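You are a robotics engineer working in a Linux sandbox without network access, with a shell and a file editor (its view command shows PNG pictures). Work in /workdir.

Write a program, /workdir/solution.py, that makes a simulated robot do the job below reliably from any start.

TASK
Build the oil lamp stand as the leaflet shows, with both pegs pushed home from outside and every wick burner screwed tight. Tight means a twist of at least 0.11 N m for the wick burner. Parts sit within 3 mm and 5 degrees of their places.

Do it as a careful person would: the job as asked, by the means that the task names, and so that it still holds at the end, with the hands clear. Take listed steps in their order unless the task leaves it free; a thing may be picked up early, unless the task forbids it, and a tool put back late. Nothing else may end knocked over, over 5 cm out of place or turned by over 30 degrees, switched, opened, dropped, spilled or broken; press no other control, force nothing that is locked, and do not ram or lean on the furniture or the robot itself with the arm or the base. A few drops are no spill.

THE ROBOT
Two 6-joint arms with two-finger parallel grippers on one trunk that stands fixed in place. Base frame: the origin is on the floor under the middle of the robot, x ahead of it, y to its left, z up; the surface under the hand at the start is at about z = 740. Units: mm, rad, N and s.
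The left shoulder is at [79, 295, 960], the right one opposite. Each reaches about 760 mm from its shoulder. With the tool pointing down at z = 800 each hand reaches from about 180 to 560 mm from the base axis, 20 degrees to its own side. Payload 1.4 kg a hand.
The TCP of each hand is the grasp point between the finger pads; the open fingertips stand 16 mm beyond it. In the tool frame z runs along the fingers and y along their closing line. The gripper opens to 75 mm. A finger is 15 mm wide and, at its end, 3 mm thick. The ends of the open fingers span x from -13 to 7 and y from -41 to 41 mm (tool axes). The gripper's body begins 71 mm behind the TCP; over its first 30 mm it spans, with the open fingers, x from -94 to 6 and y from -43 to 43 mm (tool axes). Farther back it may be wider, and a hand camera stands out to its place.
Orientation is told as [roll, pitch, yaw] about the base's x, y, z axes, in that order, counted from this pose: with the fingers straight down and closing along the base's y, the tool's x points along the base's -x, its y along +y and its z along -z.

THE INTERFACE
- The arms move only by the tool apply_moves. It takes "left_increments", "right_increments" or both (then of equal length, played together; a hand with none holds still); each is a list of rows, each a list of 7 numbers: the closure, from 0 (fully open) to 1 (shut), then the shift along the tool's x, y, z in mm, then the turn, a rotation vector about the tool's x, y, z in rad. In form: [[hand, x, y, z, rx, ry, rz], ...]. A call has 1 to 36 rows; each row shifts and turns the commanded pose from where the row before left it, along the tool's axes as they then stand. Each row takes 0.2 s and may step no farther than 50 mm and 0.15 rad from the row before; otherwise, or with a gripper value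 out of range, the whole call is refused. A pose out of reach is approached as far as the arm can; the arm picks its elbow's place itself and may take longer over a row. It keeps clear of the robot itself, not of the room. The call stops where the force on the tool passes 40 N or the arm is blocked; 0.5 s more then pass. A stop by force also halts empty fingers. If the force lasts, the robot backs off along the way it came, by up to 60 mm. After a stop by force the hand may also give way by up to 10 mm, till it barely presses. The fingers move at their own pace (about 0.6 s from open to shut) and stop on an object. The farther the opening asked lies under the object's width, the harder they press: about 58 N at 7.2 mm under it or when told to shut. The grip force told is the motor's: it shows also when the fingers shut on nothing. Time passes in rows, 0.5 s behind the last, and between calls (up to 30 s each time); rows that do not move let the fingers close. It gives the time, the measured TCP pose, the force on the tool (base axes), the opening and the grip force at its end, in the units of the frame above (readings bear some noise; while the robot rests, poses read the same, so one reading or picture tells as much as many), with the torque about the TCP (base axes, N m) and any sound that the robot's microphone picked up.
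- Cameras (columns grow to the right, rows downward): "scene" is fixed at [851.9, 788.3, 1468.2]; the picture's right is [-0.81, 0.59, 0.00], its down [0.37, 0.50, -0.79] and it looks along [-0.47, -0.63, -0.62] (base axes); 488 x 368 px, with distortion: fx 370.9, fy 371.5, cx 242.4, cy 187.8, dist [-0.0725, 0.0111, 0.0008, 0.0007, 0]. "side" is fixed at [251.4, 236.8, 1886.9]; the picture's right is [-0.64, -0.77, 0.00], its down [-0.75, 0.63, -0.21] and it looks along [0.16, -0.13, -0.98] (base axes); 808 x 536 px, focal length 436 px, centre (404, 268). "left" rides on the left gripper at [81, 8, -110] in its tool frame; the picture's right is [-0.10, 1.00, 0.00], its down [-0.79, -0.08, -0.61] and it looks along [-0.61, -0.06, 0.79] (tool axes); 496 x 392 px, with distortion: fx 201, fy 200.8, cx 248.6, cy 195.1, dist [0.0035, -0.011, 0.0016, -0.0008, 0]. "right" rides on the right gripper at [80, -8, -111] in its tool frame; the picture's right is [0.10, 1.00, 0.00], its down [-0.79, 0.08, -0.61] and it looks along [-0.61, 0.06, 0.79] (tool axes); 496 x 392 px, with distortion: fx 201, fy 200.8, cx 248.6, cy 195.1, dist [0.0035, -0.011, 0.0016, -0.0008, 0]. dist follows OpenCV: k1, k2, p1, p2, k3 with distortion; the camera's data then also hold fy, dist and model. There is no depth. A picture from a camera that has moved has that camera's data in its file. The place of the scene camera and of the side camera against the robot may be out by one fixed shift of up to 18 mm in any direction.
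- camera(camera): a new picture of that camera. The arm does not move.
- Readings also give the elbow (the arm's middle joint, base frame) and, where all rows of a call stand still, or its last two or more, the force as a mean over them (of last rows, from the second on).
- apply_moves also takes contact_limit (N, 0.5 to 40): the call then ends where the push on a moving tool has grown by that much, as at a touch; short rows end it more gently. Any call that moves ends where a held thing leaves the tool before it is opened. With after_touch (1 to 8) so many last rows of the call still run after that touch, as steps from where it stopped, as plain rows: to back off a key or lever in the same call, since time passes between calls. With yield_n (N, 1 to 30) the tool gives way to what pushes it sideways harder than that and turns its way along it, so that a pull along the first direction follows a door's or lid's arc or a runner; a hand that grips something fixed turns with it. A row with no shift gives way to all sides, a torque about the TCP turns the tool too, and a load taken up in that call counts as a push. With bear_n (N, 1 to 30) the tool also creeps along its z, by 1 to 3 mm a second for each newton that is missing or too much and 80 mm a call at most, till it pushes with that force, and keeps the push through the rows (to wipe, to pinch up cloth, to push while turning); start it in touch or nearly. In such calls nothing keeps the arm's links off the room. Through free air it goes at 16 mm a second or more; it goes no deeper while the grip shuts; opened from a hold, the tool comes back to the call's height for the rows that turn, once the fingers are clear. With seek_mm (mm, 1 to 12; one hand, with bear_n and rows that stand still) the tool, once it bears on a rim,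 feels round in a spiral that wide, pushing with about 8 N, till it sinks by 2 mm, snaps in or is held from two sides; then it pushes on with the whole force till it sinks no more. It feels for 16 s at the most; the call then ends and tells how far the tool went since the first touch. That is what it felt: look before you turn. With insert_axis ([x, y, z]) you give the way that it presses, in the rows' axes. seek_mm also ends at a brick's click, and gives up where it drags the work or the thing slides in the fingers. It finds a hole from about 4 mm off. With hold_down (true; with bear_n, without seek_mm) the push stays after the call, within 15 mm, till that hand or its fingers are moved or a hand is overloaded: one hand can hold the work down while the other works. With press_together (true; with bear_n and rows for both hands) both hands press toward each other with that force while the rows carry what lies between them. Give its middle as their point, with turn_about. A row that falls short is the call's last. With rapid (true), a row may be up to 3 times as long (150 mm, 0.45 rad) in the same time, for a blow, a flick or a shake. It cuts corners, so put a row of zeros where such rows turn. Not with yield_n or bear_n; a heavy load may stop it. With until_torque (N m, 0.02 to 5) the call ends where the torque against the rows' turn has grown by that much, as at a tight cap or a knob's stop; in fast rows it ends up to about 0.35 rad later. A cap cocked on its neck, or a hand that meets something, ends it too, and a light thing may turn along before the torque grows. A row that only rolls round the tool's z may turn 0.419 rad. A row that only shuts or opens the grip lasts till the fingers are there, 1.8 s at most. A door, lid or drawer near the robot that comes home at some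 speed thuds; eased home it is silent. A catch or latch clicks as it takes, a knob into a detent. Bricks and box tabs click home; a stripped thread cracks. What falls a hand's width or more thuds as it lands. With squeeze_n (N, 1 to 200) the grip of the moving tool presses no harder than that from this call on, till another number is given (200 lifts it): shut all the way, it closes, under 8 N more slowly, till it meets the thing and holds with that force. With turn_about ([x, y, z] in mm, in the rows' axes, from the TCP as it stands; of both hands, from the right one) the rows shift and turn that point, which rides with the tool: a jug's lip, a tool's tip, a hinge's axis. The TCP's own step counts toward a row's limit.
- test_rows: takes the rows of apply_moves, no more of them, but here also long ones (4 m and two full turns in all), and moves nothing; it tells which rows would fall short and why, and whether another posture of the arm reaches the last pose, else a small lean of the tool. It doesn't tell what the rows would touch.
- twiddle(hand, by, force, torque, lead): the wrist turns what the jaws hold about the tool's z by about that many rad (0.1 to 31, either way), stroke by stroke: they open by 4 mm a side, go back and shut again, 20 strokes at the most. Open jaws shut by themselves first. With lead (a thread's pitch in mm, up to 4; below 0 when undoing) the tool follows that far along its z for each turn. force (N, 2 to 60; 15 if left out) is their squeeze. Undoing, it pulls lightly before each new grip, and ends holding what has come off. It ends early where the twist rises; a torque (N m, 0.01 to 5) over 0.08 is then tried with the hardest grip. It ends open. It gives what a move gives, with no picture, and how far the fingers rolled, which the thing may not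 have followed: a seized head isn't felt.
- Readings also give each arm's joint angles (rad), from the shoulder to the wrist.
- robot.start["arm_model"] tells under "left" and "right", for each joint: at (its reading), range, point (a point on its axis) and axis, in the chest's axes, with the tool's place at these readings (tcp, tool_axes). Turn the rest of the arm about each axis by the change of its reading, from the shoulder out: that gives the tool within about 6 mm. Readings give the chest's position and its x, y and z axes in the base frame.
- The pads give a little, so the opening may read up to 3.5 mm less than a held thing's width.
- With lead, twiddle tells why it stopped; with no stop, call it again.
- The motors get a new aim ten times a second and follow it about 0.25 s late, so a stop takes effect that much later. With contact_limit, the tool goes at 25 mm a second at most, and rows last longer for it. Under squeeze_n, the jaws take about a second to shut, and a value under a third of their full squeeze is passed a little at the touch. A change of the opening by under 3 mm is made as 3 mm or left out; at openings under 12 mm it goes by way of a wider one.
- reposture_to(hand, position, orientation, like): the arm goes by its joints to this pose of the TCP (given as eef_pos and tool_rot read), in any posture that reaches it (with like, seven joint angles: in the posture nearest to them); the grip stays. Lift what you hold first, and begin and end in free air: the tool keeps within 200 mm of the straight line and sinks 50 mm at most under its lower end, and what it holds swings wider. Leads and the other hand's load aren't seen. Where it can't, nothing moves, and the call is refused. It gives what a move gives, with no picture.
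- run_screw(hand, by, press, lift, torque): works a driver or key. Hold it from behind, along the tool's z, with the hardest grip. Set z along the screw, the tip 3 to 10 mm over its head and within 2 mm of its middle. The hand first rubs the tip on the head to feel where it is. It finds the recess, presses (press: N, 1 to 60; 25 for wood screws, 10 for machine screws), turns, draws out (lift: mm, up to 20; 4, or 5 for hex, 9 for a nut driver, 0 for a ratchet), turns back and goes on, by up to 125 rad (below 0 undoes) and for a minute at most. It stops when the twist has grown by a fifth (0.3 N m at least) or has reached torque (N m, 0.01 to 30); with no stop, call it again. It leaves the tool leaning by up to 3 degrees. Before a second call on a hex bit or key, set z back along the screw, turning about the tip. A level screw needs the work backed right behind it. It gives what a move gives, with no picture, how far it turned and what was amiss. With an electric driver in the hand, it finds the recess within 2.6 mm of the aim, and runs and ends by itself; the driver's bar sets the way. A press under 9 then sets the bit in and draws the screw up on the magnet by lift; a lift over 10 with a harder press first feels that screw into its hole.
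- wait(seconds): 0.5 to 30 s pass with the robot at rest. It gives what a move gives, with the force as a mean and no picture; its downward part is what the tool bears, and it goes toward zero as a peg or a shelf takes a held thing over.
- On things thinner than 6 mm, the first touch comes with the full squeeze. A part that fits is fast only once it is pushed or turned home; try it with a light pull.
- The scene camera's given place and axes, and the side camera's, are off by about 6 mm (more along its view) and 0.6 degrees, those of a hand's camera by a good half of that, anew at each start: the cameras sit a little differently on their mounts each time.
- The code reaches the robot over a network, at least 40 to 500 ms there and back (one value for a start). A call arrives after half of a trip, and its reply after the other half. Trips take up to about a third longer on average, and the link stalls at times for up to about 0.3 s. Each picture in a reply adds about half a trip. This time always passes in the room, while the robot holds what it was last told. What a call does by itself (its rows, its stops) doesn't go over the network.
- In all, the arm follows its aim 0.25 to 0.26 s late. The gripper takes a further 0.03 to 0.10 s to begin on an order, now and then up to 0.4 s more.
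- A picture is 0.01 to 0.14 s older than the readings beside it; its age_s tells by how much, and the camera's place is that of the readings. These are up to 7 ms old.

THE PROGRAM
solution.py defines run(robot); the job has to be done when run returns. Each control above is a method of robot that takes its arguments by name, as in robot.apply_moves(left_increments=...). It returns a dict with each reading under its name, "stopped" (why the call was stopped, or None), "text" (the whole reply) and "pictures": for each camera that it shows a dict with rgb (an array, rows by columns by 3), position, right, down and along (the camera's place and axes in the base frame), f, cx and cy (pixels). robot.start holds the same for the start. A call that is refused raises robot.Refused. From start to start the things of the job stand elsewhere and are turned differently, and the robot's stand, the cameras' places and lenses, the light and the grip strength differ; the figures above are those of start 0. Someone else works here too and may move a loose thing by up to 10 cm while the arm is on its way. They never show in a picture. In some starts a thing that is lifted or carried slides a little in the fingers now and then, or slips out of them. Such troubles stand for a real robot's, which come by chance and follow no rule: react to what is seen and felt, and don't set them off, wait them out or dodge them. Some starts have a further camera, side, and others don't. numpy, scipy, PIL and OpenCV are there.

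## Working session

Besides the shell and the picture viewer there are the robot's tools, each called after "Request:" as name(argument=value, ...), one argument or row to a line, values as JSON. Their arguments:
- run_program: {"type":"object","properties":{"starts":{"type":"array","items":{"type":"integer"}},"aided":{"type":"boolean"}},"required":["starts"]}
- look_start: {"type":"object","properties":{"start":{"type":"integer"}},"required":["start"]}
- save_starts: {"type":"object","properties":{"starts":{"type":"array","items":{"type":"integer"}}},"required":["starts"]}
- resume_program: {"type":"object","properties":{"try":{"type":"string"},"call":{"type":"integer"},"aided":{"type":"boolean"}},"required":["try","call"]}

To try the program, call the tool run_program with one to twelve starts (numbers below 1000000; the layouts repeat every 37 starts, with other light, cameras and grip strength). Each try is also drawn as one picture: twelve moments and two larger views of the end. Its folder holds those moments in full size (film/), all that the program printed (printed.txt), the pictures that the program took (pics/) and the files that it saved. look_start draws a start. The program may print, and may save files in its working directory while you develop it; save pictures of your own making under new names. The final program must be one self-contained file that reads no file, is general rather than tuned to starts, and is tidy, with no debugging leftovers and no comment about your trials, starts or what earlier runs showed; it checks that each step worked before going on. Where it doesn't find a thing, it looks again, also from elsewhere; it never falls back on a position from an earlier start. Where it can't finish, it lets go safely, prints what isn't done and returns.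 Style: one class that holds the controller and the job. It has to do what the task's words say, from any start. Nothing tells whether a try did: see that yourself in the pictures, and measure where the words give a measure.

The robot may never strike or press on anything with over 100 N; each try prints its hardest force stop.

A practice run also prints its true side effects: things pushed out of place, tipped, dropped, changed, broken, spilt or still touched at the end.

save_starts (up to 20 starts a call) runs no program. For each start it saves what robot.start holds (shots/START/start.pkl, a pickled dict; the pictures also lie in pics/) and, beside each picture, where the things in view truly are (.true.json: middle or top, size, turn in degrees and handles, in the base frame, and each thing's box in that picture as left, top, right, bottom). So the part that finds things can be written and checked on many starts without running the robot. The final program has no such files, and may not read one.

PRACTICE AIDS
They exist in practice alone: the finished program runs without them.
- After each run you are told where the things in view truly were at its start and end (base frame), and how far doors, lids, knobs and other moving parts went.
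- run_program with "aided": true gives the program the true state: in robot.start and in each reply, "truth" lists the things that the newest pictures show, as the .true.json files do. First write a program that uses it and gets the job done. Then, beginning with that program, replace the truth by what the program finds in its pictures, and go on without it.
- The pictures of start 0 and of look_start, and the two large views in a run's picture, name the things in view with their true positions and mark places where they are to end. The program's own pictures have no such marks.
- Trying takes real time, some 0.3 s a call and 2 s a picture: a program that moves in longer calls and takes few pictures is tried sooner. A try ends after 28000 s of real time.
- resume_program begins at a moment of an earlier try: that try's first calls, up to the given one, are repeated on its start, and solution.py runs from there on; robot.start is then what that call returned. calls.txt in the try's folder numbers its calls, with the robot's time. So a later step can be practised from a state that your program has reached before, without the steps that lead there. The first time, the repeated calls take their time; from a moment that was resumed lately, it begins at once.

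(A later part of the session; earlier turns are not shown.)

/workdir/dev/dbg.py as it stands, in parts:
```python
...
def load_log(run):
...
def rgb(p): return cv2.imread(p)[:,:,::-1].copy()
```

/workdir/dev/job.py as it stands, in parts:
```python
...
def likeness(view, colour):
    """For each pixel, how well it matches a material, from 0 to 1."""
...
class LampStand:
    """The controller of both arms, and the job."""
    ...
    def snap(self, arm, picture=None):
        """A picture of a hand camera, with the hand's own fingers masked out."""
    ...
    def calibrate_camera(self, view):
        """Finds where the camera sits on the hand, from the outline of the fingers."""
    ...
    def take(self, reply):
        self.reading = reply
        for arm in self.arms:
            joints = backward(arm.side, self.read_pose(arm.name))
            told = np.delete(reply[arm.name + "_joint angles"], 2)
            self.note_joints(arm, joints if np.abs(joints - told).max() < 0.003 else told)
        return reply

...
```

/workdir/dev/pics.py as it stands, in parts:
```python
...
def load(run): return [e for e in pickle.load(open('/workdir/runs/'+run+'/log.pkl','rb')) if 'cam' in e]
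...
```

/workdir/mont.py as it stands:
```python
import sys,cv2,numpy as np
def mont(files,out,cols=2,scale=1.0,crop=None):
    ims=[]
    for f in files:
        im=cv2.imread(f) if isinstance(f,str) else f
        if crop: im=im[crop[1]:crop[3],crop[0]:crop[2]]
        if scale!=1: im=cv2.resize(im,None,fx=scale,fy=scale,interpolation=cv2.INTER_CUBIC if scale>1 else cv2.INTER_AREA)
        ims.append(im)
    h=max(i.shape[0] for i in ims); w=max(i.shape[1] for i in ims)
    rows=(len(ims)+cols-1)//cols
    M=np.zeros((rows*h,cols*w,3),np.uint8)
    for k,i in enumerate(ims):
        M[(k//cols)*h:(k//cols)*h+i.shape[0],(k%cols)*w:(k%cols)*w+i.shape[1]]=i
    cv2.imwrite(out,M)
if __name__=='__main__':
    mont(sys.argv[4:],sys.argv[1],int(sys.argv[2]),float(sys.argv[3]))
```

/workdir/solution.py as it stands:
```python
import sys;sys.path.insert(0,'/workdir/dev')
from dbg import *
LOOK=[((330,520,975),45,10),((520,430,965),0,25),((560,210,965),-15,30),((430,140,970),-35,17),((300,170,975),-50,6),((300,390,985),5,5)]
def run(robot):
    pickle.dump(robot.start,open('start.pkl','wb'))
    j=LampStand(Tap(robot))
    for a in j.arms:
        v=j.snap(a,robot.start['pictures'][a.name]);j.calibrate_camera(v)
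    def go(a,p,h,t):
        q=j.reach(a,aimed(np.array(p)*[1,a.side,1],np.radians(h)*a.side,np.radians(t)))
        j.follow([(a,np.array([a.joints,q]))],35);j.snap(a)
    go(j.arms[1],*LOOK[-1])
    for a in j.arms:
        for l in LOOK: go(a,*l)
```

Request:
run_program(
  starts=[38,44,48,51,55,59,63,65,73,70],
)

```text
start 38: the program ran to its end; ended at 50 s after 26 calls; force stops 0; side effects: none; picture: runs/025_start38/film.png
truly, at the start (base frame, mm): lamp stand base middle [402.0, 47.0, 755.0], turned -91.0 degrees; lamp rail middle [301.0, 81.0, 749.0], turned -91.0 degrees; stand post middle [530.0, 377.0, 796.0], turned -95.0 degrees; locking peg middle [178.0, 159.0, 748.0], turned -90.0 degrees; stand post middle [507.0, -19.0, 796.0], turned -48.0 degrees; locking peg middle [221.0, -138.0, 748.0], turned -88.0 degrees; green oil lamp middle [306.0, 364.0, 766.0], turned -100.0 degrees; glass chimney middle [220.0, 336.0, 771.0], turned -129.0 degrees; yellow oil lamp middle [536.0, 93.0, 766.0], turned 92.0 degrees; glass chimney middle [196.0, 408.0, 771.0], turned -116.0 degrees; yellow oil lamp middle [272.0, -271.0, 766.0], turned 60.0 degrees; glass chimney middle [208.0, 0.0, 771.0], turned 132.0 degrees; green oil lamp middle [498.0, -204.0, 766.0], turned 96.0 degrees; glass chimney middle [370.0, -316.0, 771.0], turned 46.0 degrees; crescent finial middle [269.0, -188.0, 828.0], turned 116.0 degrees; wick burner middle [543.0, 229.0, 757.0], turned -23.0 degrees
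truly, at the end (base frame, mm): lamp stand base middle [402.0, 47.0, 755.0], turned -91.0 degrees; lamp rail middle [301.0, 81.0, 749.0], turned -91.0 degrees; stand post middle [530.0, 377.0, 796.0], turned -95.0 degrees; locking peg middle [178.0, 159.0, 748.0], turned -90.0 degrees; stand post middle [507.0, -19.0, 796.0], turned -48.0 degrees; locking peg middle [221.0, -138.0, 748.0], turned -88.0 degrees; green oil lamp middle [306.0, 364.0, 766.0], turned -100.0 degrees; glass chimney middle [220.0, 336.0, 771.0], turned -129.0 degrees; yellow oil lamp middle [536.0, 93.0, 766.0], turned 92.0 degrees; glass chimney middle [196.0, 408.0, 771.0], turned -116.0 degrees; yellow oil lamp middle [272.0, -271.0, 766.0], turned 60.0 degrees; glass chimney middle [208.0, 0.0, 771.0], turned 132.0 degrees; green oil lamp middle [498.0, -204.0, 766.0], turned 96.0 degrees; glass chimney middle [370.0, -316.0, 771.0], turned 46.0 degrees; crescent finial middle [269.0, -188.0, 828.0], turned 116.0 degrees; wick burner middle [543.0, 229.0, 757.0], turned -23.0 degrees

start 44: the program ran to its end; ended at 59 s after 29 calls; force stops 0; side effects: none; picture: runs/025_start44/film.png
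truly, at the start (base frame, mm): lamp stand base middle [494.0, 32.0, 755.0], turned -88.0 degrees; lamp rail middle [371.0, 116.0, 749.0], turned -92.0 degrees; stand post middle [635.0, 134.0, 796.0], turned 94.0 degrees; locking peg middle [302.0, 111.0, 748.0], turned -86.0 degrees; stand post middle [600.0, 61.0, 796.0], turned 8.0 degrees; locking peg middle [284.0, -49.0, 748.0], turned -87.0 degrees; green oil lamp middle [568.0, 569.0, 766.0], turned 128.0 degrees; glass chimney middle [476.0, 289.0, 771.0], turned 53.0 degrees; yellow oil lamp middle [619.0, 311.0, 766.0], turned 115.0 degrees; glass chimney middle [653.0, 412.0, 771.0], turned -69.0 degrees; yellow oil lamp middle [663.0, 18.0, 766.0], turned 85.0 degrees; glass chimney middle [674.0, -70.0, 771.0], turned -179.0 degrees; green oil lamp middle [478.0, -368.0, 766.0], turned 88.0 degrees; glass chimney middle [287.0, -165.0, 771.0], turned 104.0 degrees; crescent finial middle [348.0, -303.0, 828.0], turned 78.0 degrees; wick burner middle [541.0, 358.0, 757.0], turned -90.0 degrees
truly, at the end (base frame, mm): lamp stand base middle [494.0, 32.0, 755.0], turned -88.0 degrees; lamp rail middle [371.0, 116.0, 749.0], turned -92.0 degrees; stand post middle [635.0, 134.0, 796.0], turned 94.0 degrees; locking peg middle [302.0, 111.0, 748.0], turned -86.0 degrees; stand post middle [600.0, 61.0, 796.0], turned 8.0 degrees; locking peg middle [284.0, -49.0, 748.0], turned -87.0 degrees; green oil lamp middle [568.0, 569.0, 766.0], turned 128.0 degrees; glass chimney middle [476.0, 289.0, 771.0], turned 53.0 degrees; yellow oil lamp middle [619.0, 311.0, 766.0], turned 115.0 degrees; glass chimney middle [653.0, 412.0, 771.0], turned -69.0 degrees; yellow oil lamp middle [663.0, 18.0, 766.0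], turned 85.0 degrees; glass chimney middle [674.0, -70.0, 771.0], turned -179.0 degrees; green oil lamp middle [478.0, -368.0, 766.0], turned 88.0 degrees; glass chimney middle [287.0, -165.0, 771.0], turned 104.0 degrees; crescent finial middle [348.0, -303.0, 828.0], turned 78.0 degrees; wick burner middle [541.0, 358.0, 757.0], turned -90.0 degrees

start 48: the program ran to its end; ended at 56 s after 26 calls; force stops 0; side effects: none; picture: runs/025_start48/film.png
truly, at the start (base frame, mm): lamp stand base middle [394.0, 87.0, 755.0], turned -91.0 degrees; lamp rail middle [294.0, -11.0, 749.0], turned -90.0 degrees; stand post middle [475.0, 510.0, 796.0], turned 14.0 degrees; locking peg middle [189.0, 220.0, 748.0], turned -84.0 degrees; stand post middle [417.0, -318.0, 796.0], turned -22.0 degrees; locking peg middle [211.0, -76.0, 748.0], turned -92.0 degrees; green oil lamp middle [517.0, 189.0, 766.0], turned -89.0 degrees; glass chimney middle [615.0, 292.0, 771.0], turned -142.0 degrees; yellow oil lamp middle [367.0, 460.0, 766.0], turned 151.0 degrees; glass chimney middle [224.0, 416.0, 771.0], turned 7.0 degrees; yellow oil lamp middle [436.0, -175.0, 766.0], turned 142.0 degrees; glass chimney middle [292.0, -296.0, 771.0], turned 116.0 degrees; green oil lamp middle [497.0, 49.0, 766.0], turned 121.0 degrees; glass chimney middle [572.0, -223.0, 771.0], turned -136.0 degrees; crescent finial middle [592.0, -316.0, 828.0], turned 10.0 degrees; wick burner middle [446.0, 404.0, 757.0], turned -93.0 degrees
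truly, at the end (base frame, mm): lamp stand base middle [394.0, 87.0, 755.0], turned -91.0 degrees; lamp rail middle [294.0, -11.0, 749.0], turned -90.0 degrees; stand post middle [475.0, 510.0, 796.0], turned 14.0 degrees; locking peg middle [189.0, 220.0, 748.0], turned -84.0 degrees; stand post middle [417.0, -318.0, 796.0], turned -22.0 degrees; locking peg middle [211.0, -76.0, 748.0], turned -92.0 degrees; green oil lamp middle [517.0, 189.0, 766.0], turned -89.0 degrees; glass chimney middle [615.0, 292.0, 771.0], turned -142.0 degrees; yellow oil lamp middle [367.0, 460.0, 766.0], turned 151.0 degrees; glass chimney middle [224.0, 416.0, 771.0], turned 7.0 degrees; yellow oil lamp middle [436.0, -175.0, 766.0], turned 142.0 degrees; glass chimney middle [292.0, -296.0, 771.0], turned 116.0 degrees; green oil lamp middle [497.0, 49.0, 766.0], turned 121.0 degrees; glass chimney middle [572.0, -223.0, 771.0], turned -136.0 degrees; crescent finial middle [592.0, -316.0, 828.0], turned 10.0 degrees; wick burner middle [446.0, 404.0, 757.0], turned -93.0 degrees

start 51: the program ran to its end; ended at 50 s after 26 calls; force stops 0; side effects: none; picture: runs/025_start51/film.png
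truly, at the start (base frame, mm): lamp stand base middle [400.0, 107.0, 755.0], turned -89.0 degrees; lamp rail middle [270.0, 102.0, 749.0], turned -90.0 degrees; stand post middle [513.0, 243.0, 796.0], turned 15.0 degrees; locking peg middle [201.0, 177.0, 748.0], turned -90.0 degrees; stand post middle [321.0, -220.0, 796.0], turned 147.0 degrees; locking peg middle [206.0, 83.0, 748.0], turned -118.0 degrees; green oil lamp middle [234.0, 441.0, 766.0], turned 93.0 degrees; glass chimney middle [394.0, 423.0, 771.0], turned 69.0 degrees; yellow oil lamp middle [317.0, 385.0, 766.0], turned 134.0 degrees; glass chimney middle [606.0, 431.0, 771.0], turned -16.0 degrees; yellow oil lamp middle [559.0, -145.0, 766.0], turned 7.0 degrees; glass chimney middle [400.0, -291.0, 771.0], turned 139.0 degrees; green oil lamp middle [504.0, 21.0, 766.0], turned -160.0 degrees; glass chimney middle [350.0, -150.0, 771.0], turned 173.0 degrees; crescent finial middle [467.0, -341.0, 828.0], turned -166.0 degrees; wick burner middle [382.0, 572.0, 757.0], turned 26.0 degrees
truly, at the end (base frame, mm): lamp stand base middle [400.0, 107.0, 755.0], turned -89.0 degrees; lamp rail middle [270.0, 102.0, 749.0], turned -90.0 degrees; stand post middle [513.0, 243.0, 796.0], turned 15.0 degrees; locking peg middle [201.0, 177.0, 748.0], turned -90.0 degrees; stand post middle [321.0, -220.0, 796.0], turned 147.0 degrees; locking peg middle [206.0, 83.0, 748.0], turned -118.0 degrees; green oil lamp middle [234.0, 441.0, 766.0], turned 93.0 degrees; glass chimney middle [394.0, 423.0, 771.0], turned 69.0 degrees; yellow oil lamp middle [317.0, 385.0, 766.0], turned 134.0 degrees; glass chimney middle [606.0, 431.0, 771.0], turned -16.0 degrees; yellow oil lamp middle [559.0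, -145.0, 766.0], turned 7.0 degrees; glass chimney middle [400.0, -291.0, 771.0], turned 139.0 degrees; green oil lamp middle [504.0, 21.0, 766.0], turned -160.0 degrees; glass chimney middle [350.0, -150.0, 771.0], turned 173.0 degrees; crescent finial middle [467.0, -341.0, 828.0], turned -166.0 degrees; wick burner middle [382.0, 572.0, 757.0], turned 26.0 degrees

start 55: the program ran to its end; ended at 46 s after 27 calls; force stops 0; side effects: none; picture: runs/025_start55/film.png
truly, at the start (base frame, mm): lamp stand base middle [506.0, 170.0, 755.0], turned -90.0 degrees; lamp rail middle [396.0, 152.0, 749.0], turned 91.0 degrees; stand post middle [669.0, 398.0, 796.0], turned 144.0 degrees; locking peg middle [299.0, 272.0, 748.0], turned -110.0 degrees; stand post middle [708.0, -105.0, 796.0], turned 139.0 degrees; locking peg middle [332.0, -15.0, 748.0], turned -112.0 degrees; green oil lamp middle [288.0, 195.0, 766.0], turned 54.0 degrees; glass chimney middle [339.0, 420.0, 771.0], turned 68.0 degrees; yellow oil lamp middle [623.0, 164.0, 766.0], turned 64.0 degrees; glass chimney middle [385.0, 504.0, 771.0], turned 90.0 degrees; yellow oil lamp middle [646.0, 73.0, 766.0], turned 93.0 degrees; glass chimney middle [363.0, -144.0, 771.0], turned -84.0 degrees; green oil lamp middle [333.0, -219.0, 766.0], turned 124.0 degrees; glass chimney middle [524.0, -272.0, 771.0], turned -144.0 degrees; crescent finial middle [428.0, -130.0, 828.0], turned -116.0 degrees; wick burner middle [448.0, 651.0, 757.0], turned -9.0 degrees
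truly, at the end (base frame, mm): lamp stand base middle [506.0, 170.0, 755.0], turned -90.0 degrees; lamp rail middle [396.0, 152.0, 749.0], turned 91.0 degrees; stand post middle [669.0, 398.0, 796.0], turned 144.0 degrees; locking peg middle [299.0, 272.0, 748.0], turned -110.0 degrees; stand post middle [708.0, -105.0, 796.0], turned 139.0 degrees; locking peg middle [332.0, -15.0, 748.0], turned -112.0 degrees; green oil lamp middle [288.0, 195.0, 766.0], turned 54.0 degrees; glass chimney middle [339.0, 420.0, 771.0], turned 68.0 degrees; yellow oil lamp middle [623.0, 164.0, 766.0], turned 64.0 degrees; glass chimney middle [385.0, 504.0, 771.0], turned 90.0 degrees; yellow oil lamp middle [646.0, 73.0, 766.0], turned 93.0 degrees; glass chimney middle [363.0, -144.0, 771.0], turned -84.0 degrees; green oil lamp middle [333.0, -219.0, 766.0], turned 124.0 degrees; glass chimney middle [524.0, -272.0, 771.0], turned -144.0 degrees; crescent finial middle [428.0, -130.0, 828.0], turned -116.0 degrees; wick burner middle [448.0, 651.0, 757.0], turned -9.0 degrees

start 59: the program ran to its end; ended at 61 s after 29 calls; force stops 0; side effects: none; picture: runs/025_start59/film.png
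truly, at the start (base frame, mm): lamp stand base middle [406.0, 20.0, 755.0], turned -90.0 degrees; lamp rail middle [300.0, 56.0, 749.0], turned -88.0 degrees; stand post middle [550.0, 106.0, 796.0], turned 137.0 degrees; locking peg middle [231.0, 68.0, 748.0], turned -103.0 degrees; stand post middle [511.0, 32.0, 796.0], turned 111.0 degrees; locking peg middle [189.0, -66.0, 748.0], turned -95.0 degrees; green oil lamp middle [300.0, 316.0, 766.0], turned 107.0 degrees; glass chimney middle [213.0, 469.0, 771.0], turned 88.0 degrees; yellow oil lamp middle [541.0, 292.0, 766.0], turned -98.0 degrees; glass chimney middle [529.0, 185.0, 771.0], turned 38.0 degrees; yellow oil lamp middle [538.0, -115.0, 766.0], turned 101.0 degrees; glass chimney middle [501.0, -238.0, 771.0], turned -4.0 degrees; green oil lamp middle [662.0, -251.0, 766.0], turned -34.0 degrees; glass chimney middle [333.0, -256.0, 771.0], turned 171.0 degrees; crescent finial middle [217.0, -459.0, 747.0], turned -6.0 degrees; wick burner middle [320.0, 505.0, 757.0], turned -64.0 degrees
truly, at the end (base frame, mm): lamp stand base middle [406.0, 20.0, 755.0], turned -90.0 degrees; lamp rail middle [300.0, 56.0, 749.0], turned -88.0 degrees; stand post middle [550.0, 106.0, 796.0], turned 137.0 degrees; locking peg middle [231.0, 68.0, 748.0], turned -103.0 degrees; stand post middle [511.0, 32.0, 796.0], turned 111.0 degrees; locking peg middle [189.0, -66.0, 748.0], turned -95.0 degrees; green oil lamp middle [300.0, 316.0, 766.0], turned 107.0 degrees; glass chimney middle [213.0, 469.0, 771.0], turned 88.0 degrees; yellow oil lamp middle [541.0, 292.0, 766.0], turned -98.0 degrees; glass chimney middle [529.0, 185.0, 771.0], turned 38.0 degrees; yellow oil lamp middle [538.0, -115.0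, 766.0], turned 101.0 degrees; glass chimney middle [501.0, -238.0, 771.0], turned -4.0 degrees; green oil lamp middle [662.0, -251.0, 766.0], turned -34.0 degrees; glass chimney middle [333.0, -256.0, 771.0], turned 171.0 degrees; crescent finial middle [217.0, -459.0, 747.0], turned -6.0 degrees; wick burner middle [320.0, 505.0, 757.0], turned -64.0 degrees

start 63: the program ran to its end; ended at 50 s after 26 calls; force stops 0; side effects: none; picture: runs/025_start63/film.png
truly, at the start (base frame, mm): lamp stand base middle [566.0, 5.0, 755.0], turned -83.0 degrees; lamp rail middle [443.0, 77.0, 749.0], turned -90.0 degrees; stand post middle [715.0, 395.0, 796.0], turned -103.0 degrees; locking peg middle [345.0, 190.0, 748.0], turned -119.0 degrees; stand post middle [707.0, -99.0, 796.0], turned 146.0 degrees; locking peg middle [336.0, -82.0, 748.0], turned -63.0 degrees; green oil lamp middle [700.0, 250.0, 766.0], turned 97.0 degrees; glass chimney middle [523.0, 384.0, 771.0], turned 145.0 degrees; yellow oil lamp middle [497.0, 519.0, 766.0], turned -168.0 degrees; glass chimney middle [377.0, 341.0, 771.0], turned 164.0 degrees; yellow oil lamp middle [711.0, -33.0, 766.0], turned 177.0 degrees; glass chimney middle [402.0, -199.0, 771.0], turned 36.0 degrees; green oil lamp middle [414.0, -372.0, 766.0], turned -15.0 degrees; glass chimney middle [450.0, -263.0, 771.0], turned 90.0 degrees; crescent finial middle [679.0, -212.0, 828.0], turned -163.0 degrees; wick burner middle [344.0, 58.0, 757.0], turned 109.0 degrees
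truly, at the end (base frame, mm): lamp stand base middle [566.0, 5.0, 755.0], turned -83.0 degrees; lamp rail middle [443.0, 77.0, 749.0], turned -90.0 degrees; stand post middle [715.0, 395.0, 796.0], turned -103.0 degrees; locking peg middle [345.0, 190.0, 748.0], turned -119.0 degrees; stand post middle [707.0, -99.0, 796.0], turned 146.0 degrees; locking peg middle [336.0, -82.0, 748.0], turned -63.0 degrees; green oil lamp middle [700.0, 250.0, 766.0], turned 97.0 degrees; glass chimney middle [523.0, 384.0, 771.0], turned 145.0 degrees; yellow oil lamp middle [497.0, 519.0, 766.0], turned -168.0 degrees; glass chimney middle [377.0, 341.0, 771.0], turned 164.0 degrees; yellow oil lamp middle [711.0, -33.0, 766.0], turned 177.0 degrees; glass chimney middle [402.0, -199.0, 771.0], turned 36.0 degrees; green oil lamp middle [414.0, -372.0, 766.0], turned -15.0 degrees; glass chimney middle [450.0, -263.0, 771.0], turned 90.0 degrees; crescent finial middle [679.0, -212.0, 828.0], turned -163.0 degrees; wick burner middle [344.0, 58.0, 757.0], turned 109.0 degrees

start 65: the program ran to its end; ended at 51 s after 27 calls; force stops 0; side effects: none; picture: runs/025_start65/film.png
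truly, at the start (base frame, mm): lamp stand base middle [410.0, 60.0, 755.0], turned -90.0 degrees; lamp rail middle [300.0, 74.0, 749.0], turned 95.0 degrees; stand post middle [430.0, 513.0, 796.0], turned 97.0 degrees; locking peg middle [218.0, 246.0, 748.0], turned -104.0 degrees; stand post middle [356.0, -261.0, 796.0], turned -38.0 degrees; locking peg middle [176.0, -37.0, 748.0], turned -89.0 degrees; green oil lamp middle [413.0, 412.0, 766.0], turned 75.0 degrees; glass chimney middle [345.0, 431.0, 771.0], turned 170.0 degrees; yellow oil lamp middle [567.0, 436.0, 766.0], turned 171.0 degrees; glass chimney middle [277.0, 542.0, 771.0], turned -12.0 degrees; yellow oil lamp middle [193.0, -242.0, 766.0], turned -132.0 degrees; glass chimney middle [561.0, 122.0, 771.0], turned 129.0 degrees; green oil lamp middle [275.0, -250.0, 766.0], turned -168.0 degrees; glass chimney middle [291.0, -180.0, 771.0], turned 97.0 degrees; crescent finial middle [385.0, -191.0, 828.0], turned -54.0 degrees; wick burner middle [208.0, 46.0, 757.0], turned 30.0 degrees
truly, at the end (base frame, mm): lamp stand base middle [410.0, 60.0, 755.0], turned -90.0 degrees; lamp rail middle [300.0, 74.0, 749.0], turned 95.0 degrees; stand post middle [430.0, 513.0, 796.0], turned 97.0 degrees; locking peg middle [218.0, 246.0, 748.0], turned -104.0 degrees; stand post middle [356.0, -261.0, 796.0], turned -38.0 degrees; locking peg middle [176.0, -37.0, 748.0], turned -89.0 degrees; green oil lamp middle [413.0, 412.0, 766.0], turned 75.0 degrees; glass chimney middle [345.0, 431.0, 771.0], turned 170.0 degrees; yellow oil lamp middle [567.0, 436.0, 766.0], turned 171.0 degrees; glass chimney middle [277.0, 542.0, 771.0], turned -12.0 degrees; yellow oil lamp middle [193.0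, -242.0, 766.0], turned -132.0 degrees; glass chimney middle [561.0, 122.0, 771.0], turned 129.0 degrees; green oil lamp middle [275.0, -250.0, 766.0], turned -168.0 degrees; glass chimney middle [291.0, -180.0, 771.0], turned 97.0 degrees; crescent finial middle [385.0, -191.0, 828.0], turned -54.0 degrees; wick burner middle [208.0, 46.0, 757.0], turned 30.0 degrees

start 73: the program ran to its end; ended at 47 s after 26 calls; force stops 0; side effects: none; picture: runs/025_start73/film.png
truly, at the start (base frame, mm): lamp stand base middle [544.0, -66.0, 755.0], turned -91.0 degrees; lamp rail middle [446.0, -24.0, 749.0], turned -90.0 degrees; stand post middle [668.0, 136.0, 796.0], turned 108.0 degrees; locking peg middle [390.0, 113.0, 748.0], turned -101.0 degrees; stand post middle [408.0, -338.0, 796.0], turned 132.0 degrees; locking peg middle [360.0, -206.0, 748.0], turned -84.0 degrees; green oil lamp middle [670.0, -66.0, 766.0], turned 175.0 degrees; glass chimney middle [487.0, 355.0, 771.0], turned 67.0 degrees; yellow oil lamp middle [405.0, 349.0, 766.0], turned -128.0 degrees; glass chimney middle [445.0, 264.0, 771.0], turned -14.0 degrees; yellow oil lamp middle [765.0, -354.0, 766.0], turned 94.0 degrees; glass chimney middle [660.0, -264.0, 771.0], turned -130.0 degrees; green oil lamp middle [626.0, -344.0, 766.0], turned 178.0 degrees; glass chimney middle [559.0, -379.0, 771.0], turned -56.0 degrees; crescent finial middle [399.0, -516.0, 828.0], turned -11.0 degrees; wick burner middle [380.0, -110.0, 757.0], turned -97.0 degrees
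truly, at the end (base frame, mm): lamp stand base middle [544.0, -66.0, 755.0], turned -91.0 degrees; lamp rail middle [446.0, -24.0, 749.0], turned -90.0 degrees; stand post middle [668.0, 136.0, 796.0], turned 108.0 degrees; locking peg middle [390.0, 113.0, 748.0], turned -101.0 degrees; stand post middle [408.0, -338.0, 796.0], turned 132.0 degrees; locking peg middle [360.0, -206.0, 748.0], turned -84.0 degrees; green oil lamp middle [670.0, -66.0, 766.0], turned 175.0 degrees; glass chimney middle [487.0, 355.0, 771.0], turned 67.0 degrees; yellow oil lamp middle [405.0, 349.0, 766.0], turned -128.0 degrees; glass chimney middle [445.0, 264.0, 771.0], turned -14.0 degrees; yellow oil lamp middle [765.0, -354.0, 766.0], turned 94.0 degrees; glass chimney middle [660.0, -264.0, 771.0], turned -130.0 degrees; green oil lamp middle [626.0, -344.0, 766.0], turned 178.0 degrees; glass chimney middle [559.0, -379.0, 771.0], turned -56.0 degrees; crescent finial middle [399.0, -516.0, 828.0], turned -11.0 degrees; wick burner middle [380.0, -110.0, 757.0], turned -97.0 degrees

start 70: the program ran to its end; ended at 47 s after 26 calls; force stops 0; side effects: none; picture: runs/025_start70/film.png
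truly, at the start (base frame, mm): lamp stand base middle [515.0, 12.0, 755.0], turned -91.0 degrees; lamp rail middle [380.0, -60.0, 749.0], turned -87.0 degrees; stand post middle [654.0, 247.0, 796.0], turned 19.0 degrees; locking peg middle [300.0, 127.0, 748.0], turned -66.0 degrees; stand post middle [358.0, -402.0, 796.0], turned 142.0 degrees; locking peg middle [284.0, -5.0, 748.0], turned -73.0 degrees; green oil lamp middle [649.0, 314.0, 766.0], turned 7.0 degrees; glass chimney middle [635.0, 153.0, 771.0], turned -57.0 degrees; yellow oil lamp middle [308.0, 441.0, 766.0], turned 113.0 degrees; glass chimney middle [376.0, 353.0, 771.0], turned -21.0 degrees; yellow oil lamp middle [462.0, -431.0, 766.0], turned -2.0 degrees; glass chimney middle [358.0, -314.0, 771.0], turned -33.0 degrees; green oil lamp middle [292.0, -170.0, 766.0], turned 137.0 degrees; glass chimney middle [471.0, -320.0, 771.0], turned -30.0 degrees; crescent finial middle [665.0, 11.0, 828.0], turned 62.0 degrees; wick burner middle [352.0, 278.0, 757.0], turned 90.0 degrees
truly, at the end (base frame, mm): lamp stand base middle [515.0, 12.0, 755.0], turned -91.0 degrees; lamp rail middle [380.0, -60.0, 749.0], turned -87.0 degrees; stand post middle [654.0, 247.0, 796.0], turned 19.0 degrees; locking peg middle [300.0, 127.0, 748.0], turned -66.0 degrees; stand post middle [358.0, -402.0, 796.0], turned 142.0 degrees; locking peg middle [284.0, -5.0, 748.0], turned -73.0 degrees; green oil lamp middle [649.0, 314.0, 766.0], turned 7.0 degrees; glass chimney middle [635.0, 153.0, 771.0], turned -57.0 degrees; yellow oil lamp middle [308.0, 441.0, 766.0], turned 113.0 degrees; glass chimney middle [376.0, 353.0, 771.0], turned -21.0 degrees; yellow oil lamp middle [462.0, -431.0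, 766.0], turned -2.0 degrees; glass chimney middle [358.0, -314.0, 771.0], turned -33.0 degrees; green oil lamp middle [292.0, -170.0, 766.0], turned 137.0 degrees; glass chimney middle [471.0, -320.0, 771.0], turned -30.0 degrees; crescent finial middle [665.0, 11.0, 828.0], turned 62.0 degrees; wick burner middle [352.0, 278.0, 757.0], turned 90.0 degrees
```

```bash
cd /workdir; ls runs/025_start38/pics | head -8; cat > dev/s1.py <<'E'
from dbg import *
def survey_views(run):
    d,L,P=load_log(run);st=pickle.load(open(d+'/start.pkl','rb'));j=LampStand(Record(start=st))
    def gen():
        for a in j.arms:
            v=j.snap(a,st['pictures'][a.name]);j.calibrate_camera(v);yield v
        Q=[p for p in P if not p.split('/')[-1].startswith('000')]
        for n,k,o in L:
            if n!='camera': j.take(o);continue
            pic=dict(o['pictures'][k['camera']],rgb=rgb(Q.pop(0)));yield j.snap(j.arms[k['camera']=='right'],pic)
    return j,gen()
PAL={'walnut':(30,60,160),'beech':(255,0,255),'yellow':(0,255,255),'green':(0,255,0),'glass':(255,255,255)}
def colmap(v):
    M=np.stack([likeness(v,c)*(.6 if c=='glass' else 1) for c in PAL]);im=np.array(list(PAL.values()),np.uint8)[M.argmax(0)]*(M.max(0)>.35)[...,None];im[v.covered>0]=(60,60,60);return im.astype(np.uint8)
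if __name__=='__main__':
    ims=[]
    for r,i in eval(sys.argv[1]):
        j,g=survey_views(f'025_start{r}')
        for n,v in enumerate(g):
            if n==i: ims+=[v.image[::-1,::-1,::-1].astype(np.uint8),colmap(v)[::-1,::-1]];break
    mont(ims,'/workdir/v/a.png',4,1)
E
cd dev; python s1.py "[(38,7),(38,8),(44,5),(51,4),(63,11),(59,9),(65,7),(73,10)]"
```

```text
000_left.json
000_left.png
000_right.json
000_right.png
000_scene.json
000_scene.png
000_side.json
000_side.png
```

View /workdir/v/a.png

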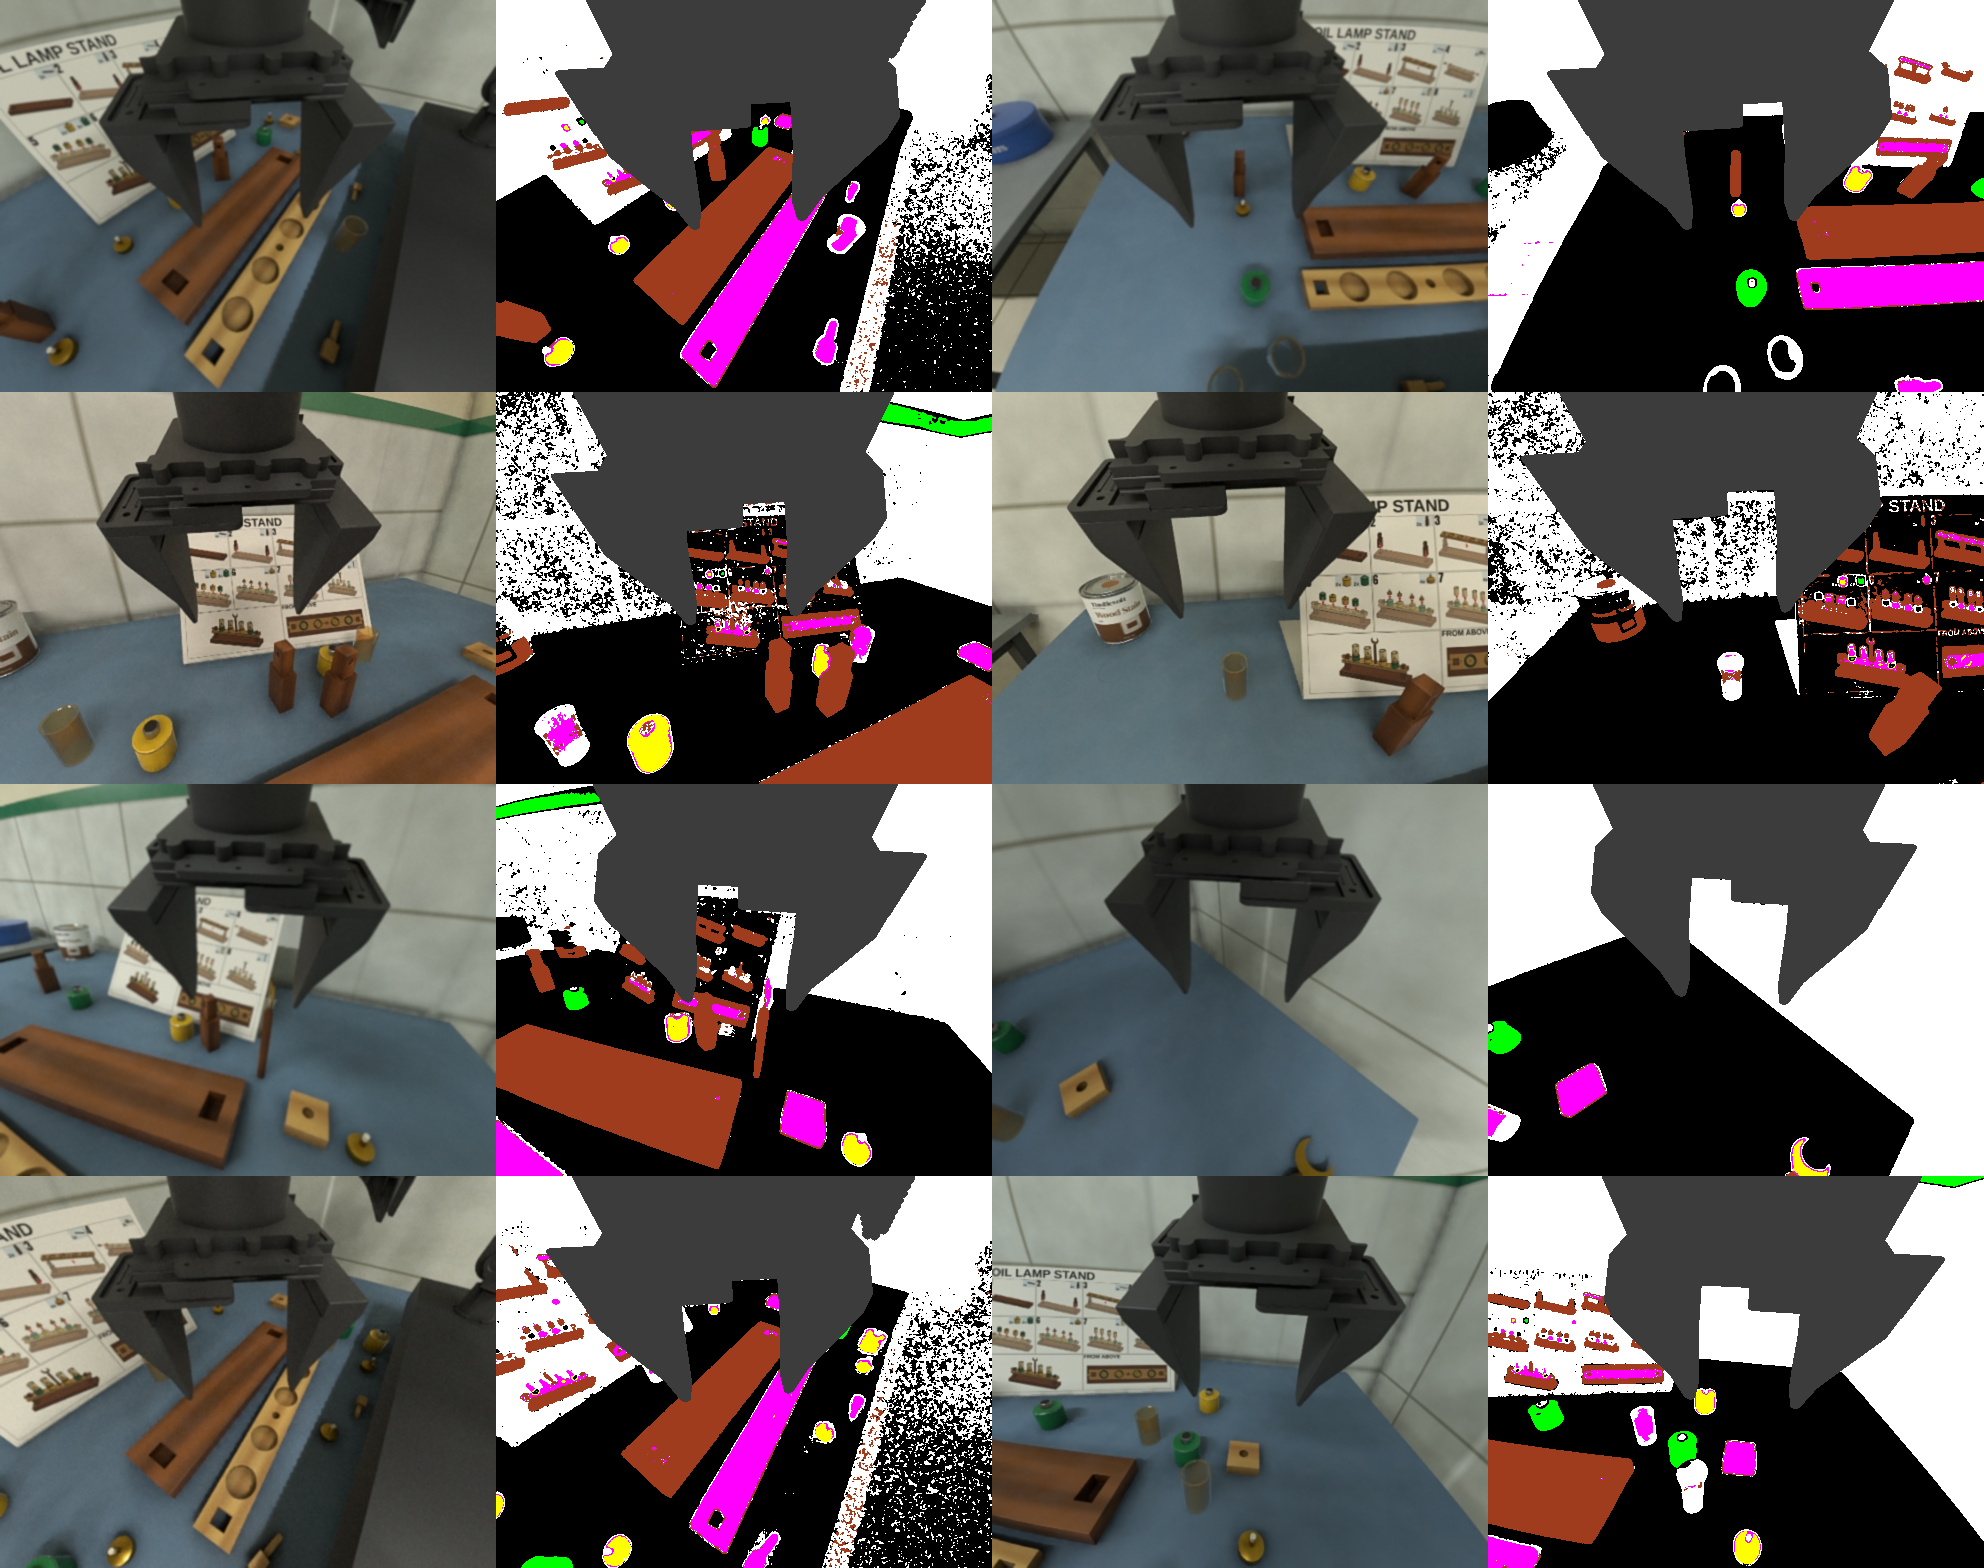

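```bash
cd /workdir/runs; for d in 025_*; do echo $d $(stat -c %y $d/solution.py $d/start.pkl $d/log.pkl $d/film.png | cut -c12-21); done; ls -l --time-style=full-iso 025_start38/pics/*.png | awk '{print substr($7,1,11), $9}' | tr '\n' ' '; stat -c %y 010_start27/{solution.py,ck_*,film.png} | cut -c12-21; wc -l 010_start27/calls.txt
```

```text
025_start38 23:09:51.2 23:09:53.4 23:10:40.0 00:00:00.0
025_start44 23:09:50.7 23:09:52.8 23:10:46.9 00:00:00.0
025_start48 23:10:16.2 23:10:18.1 23:11:05.2 00:00:00.0
025_start51 23:09:51.3 23:09:53.6 23:10:38.3 00:00:00.0
025_start55 23:10:37.7 23:10:38.9 23:11:18.6 00:00:00.0
025_start59 23:10:37.8 23:10:39.1 23:11:28.0 00:00:00.0
025_start63 23:10:16.9 23:10:18.5 23:11:03.7 00:00:00.0
025_start65 23:09:51.4 23:09:53.6 23:10:40.0 00:00:00.0
025_start70 23:10:16.1 23:10:17.9 23:10:59.1 00:00:00.0
025_start73 23:10:15.8 23:10:17.7 23:11:00.1 00:00:00.0
00:00:00.00 025_start38/pics/000_left.png 00:00:00.00 025_start38/pics/000_right.png 00:00:00.00 025_start38/pics/000_scene.png 00:00:00.00 025_start38/pics/000_side.png 00:00:00.00 025_start38/pics/003_right.png 00:00:00.00 025_start38/pics/006_left.png 00:00:00.00 025_start38/pics/008_left.png 00:00:00.00 025_start38/pics/011_left.png 00:00:00.00 025_start38/pics/013_left.png 00:00:00.00 025_start38/pics/016_left.png 00:00:00.00 025_start38/pics/018_left.png 00:00:00.00 025_start38/pics/021_right.png 00:00:00.00 025_start38/pics/023_right.png 00:00:00.00 025_start38/pics/026_right.png 00:00:00.00 025_start38/pics/028_right.png 00:00:00.00 025_start38/pics/031_right.png 00:00:00.00 025_start38/pics/033_right.png 17:58:18.5
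17:58:48.5
17:59:38.7
18:00:39.0
18:01:03.1
00:00:00.0
96 010_start27/calls.txt
```

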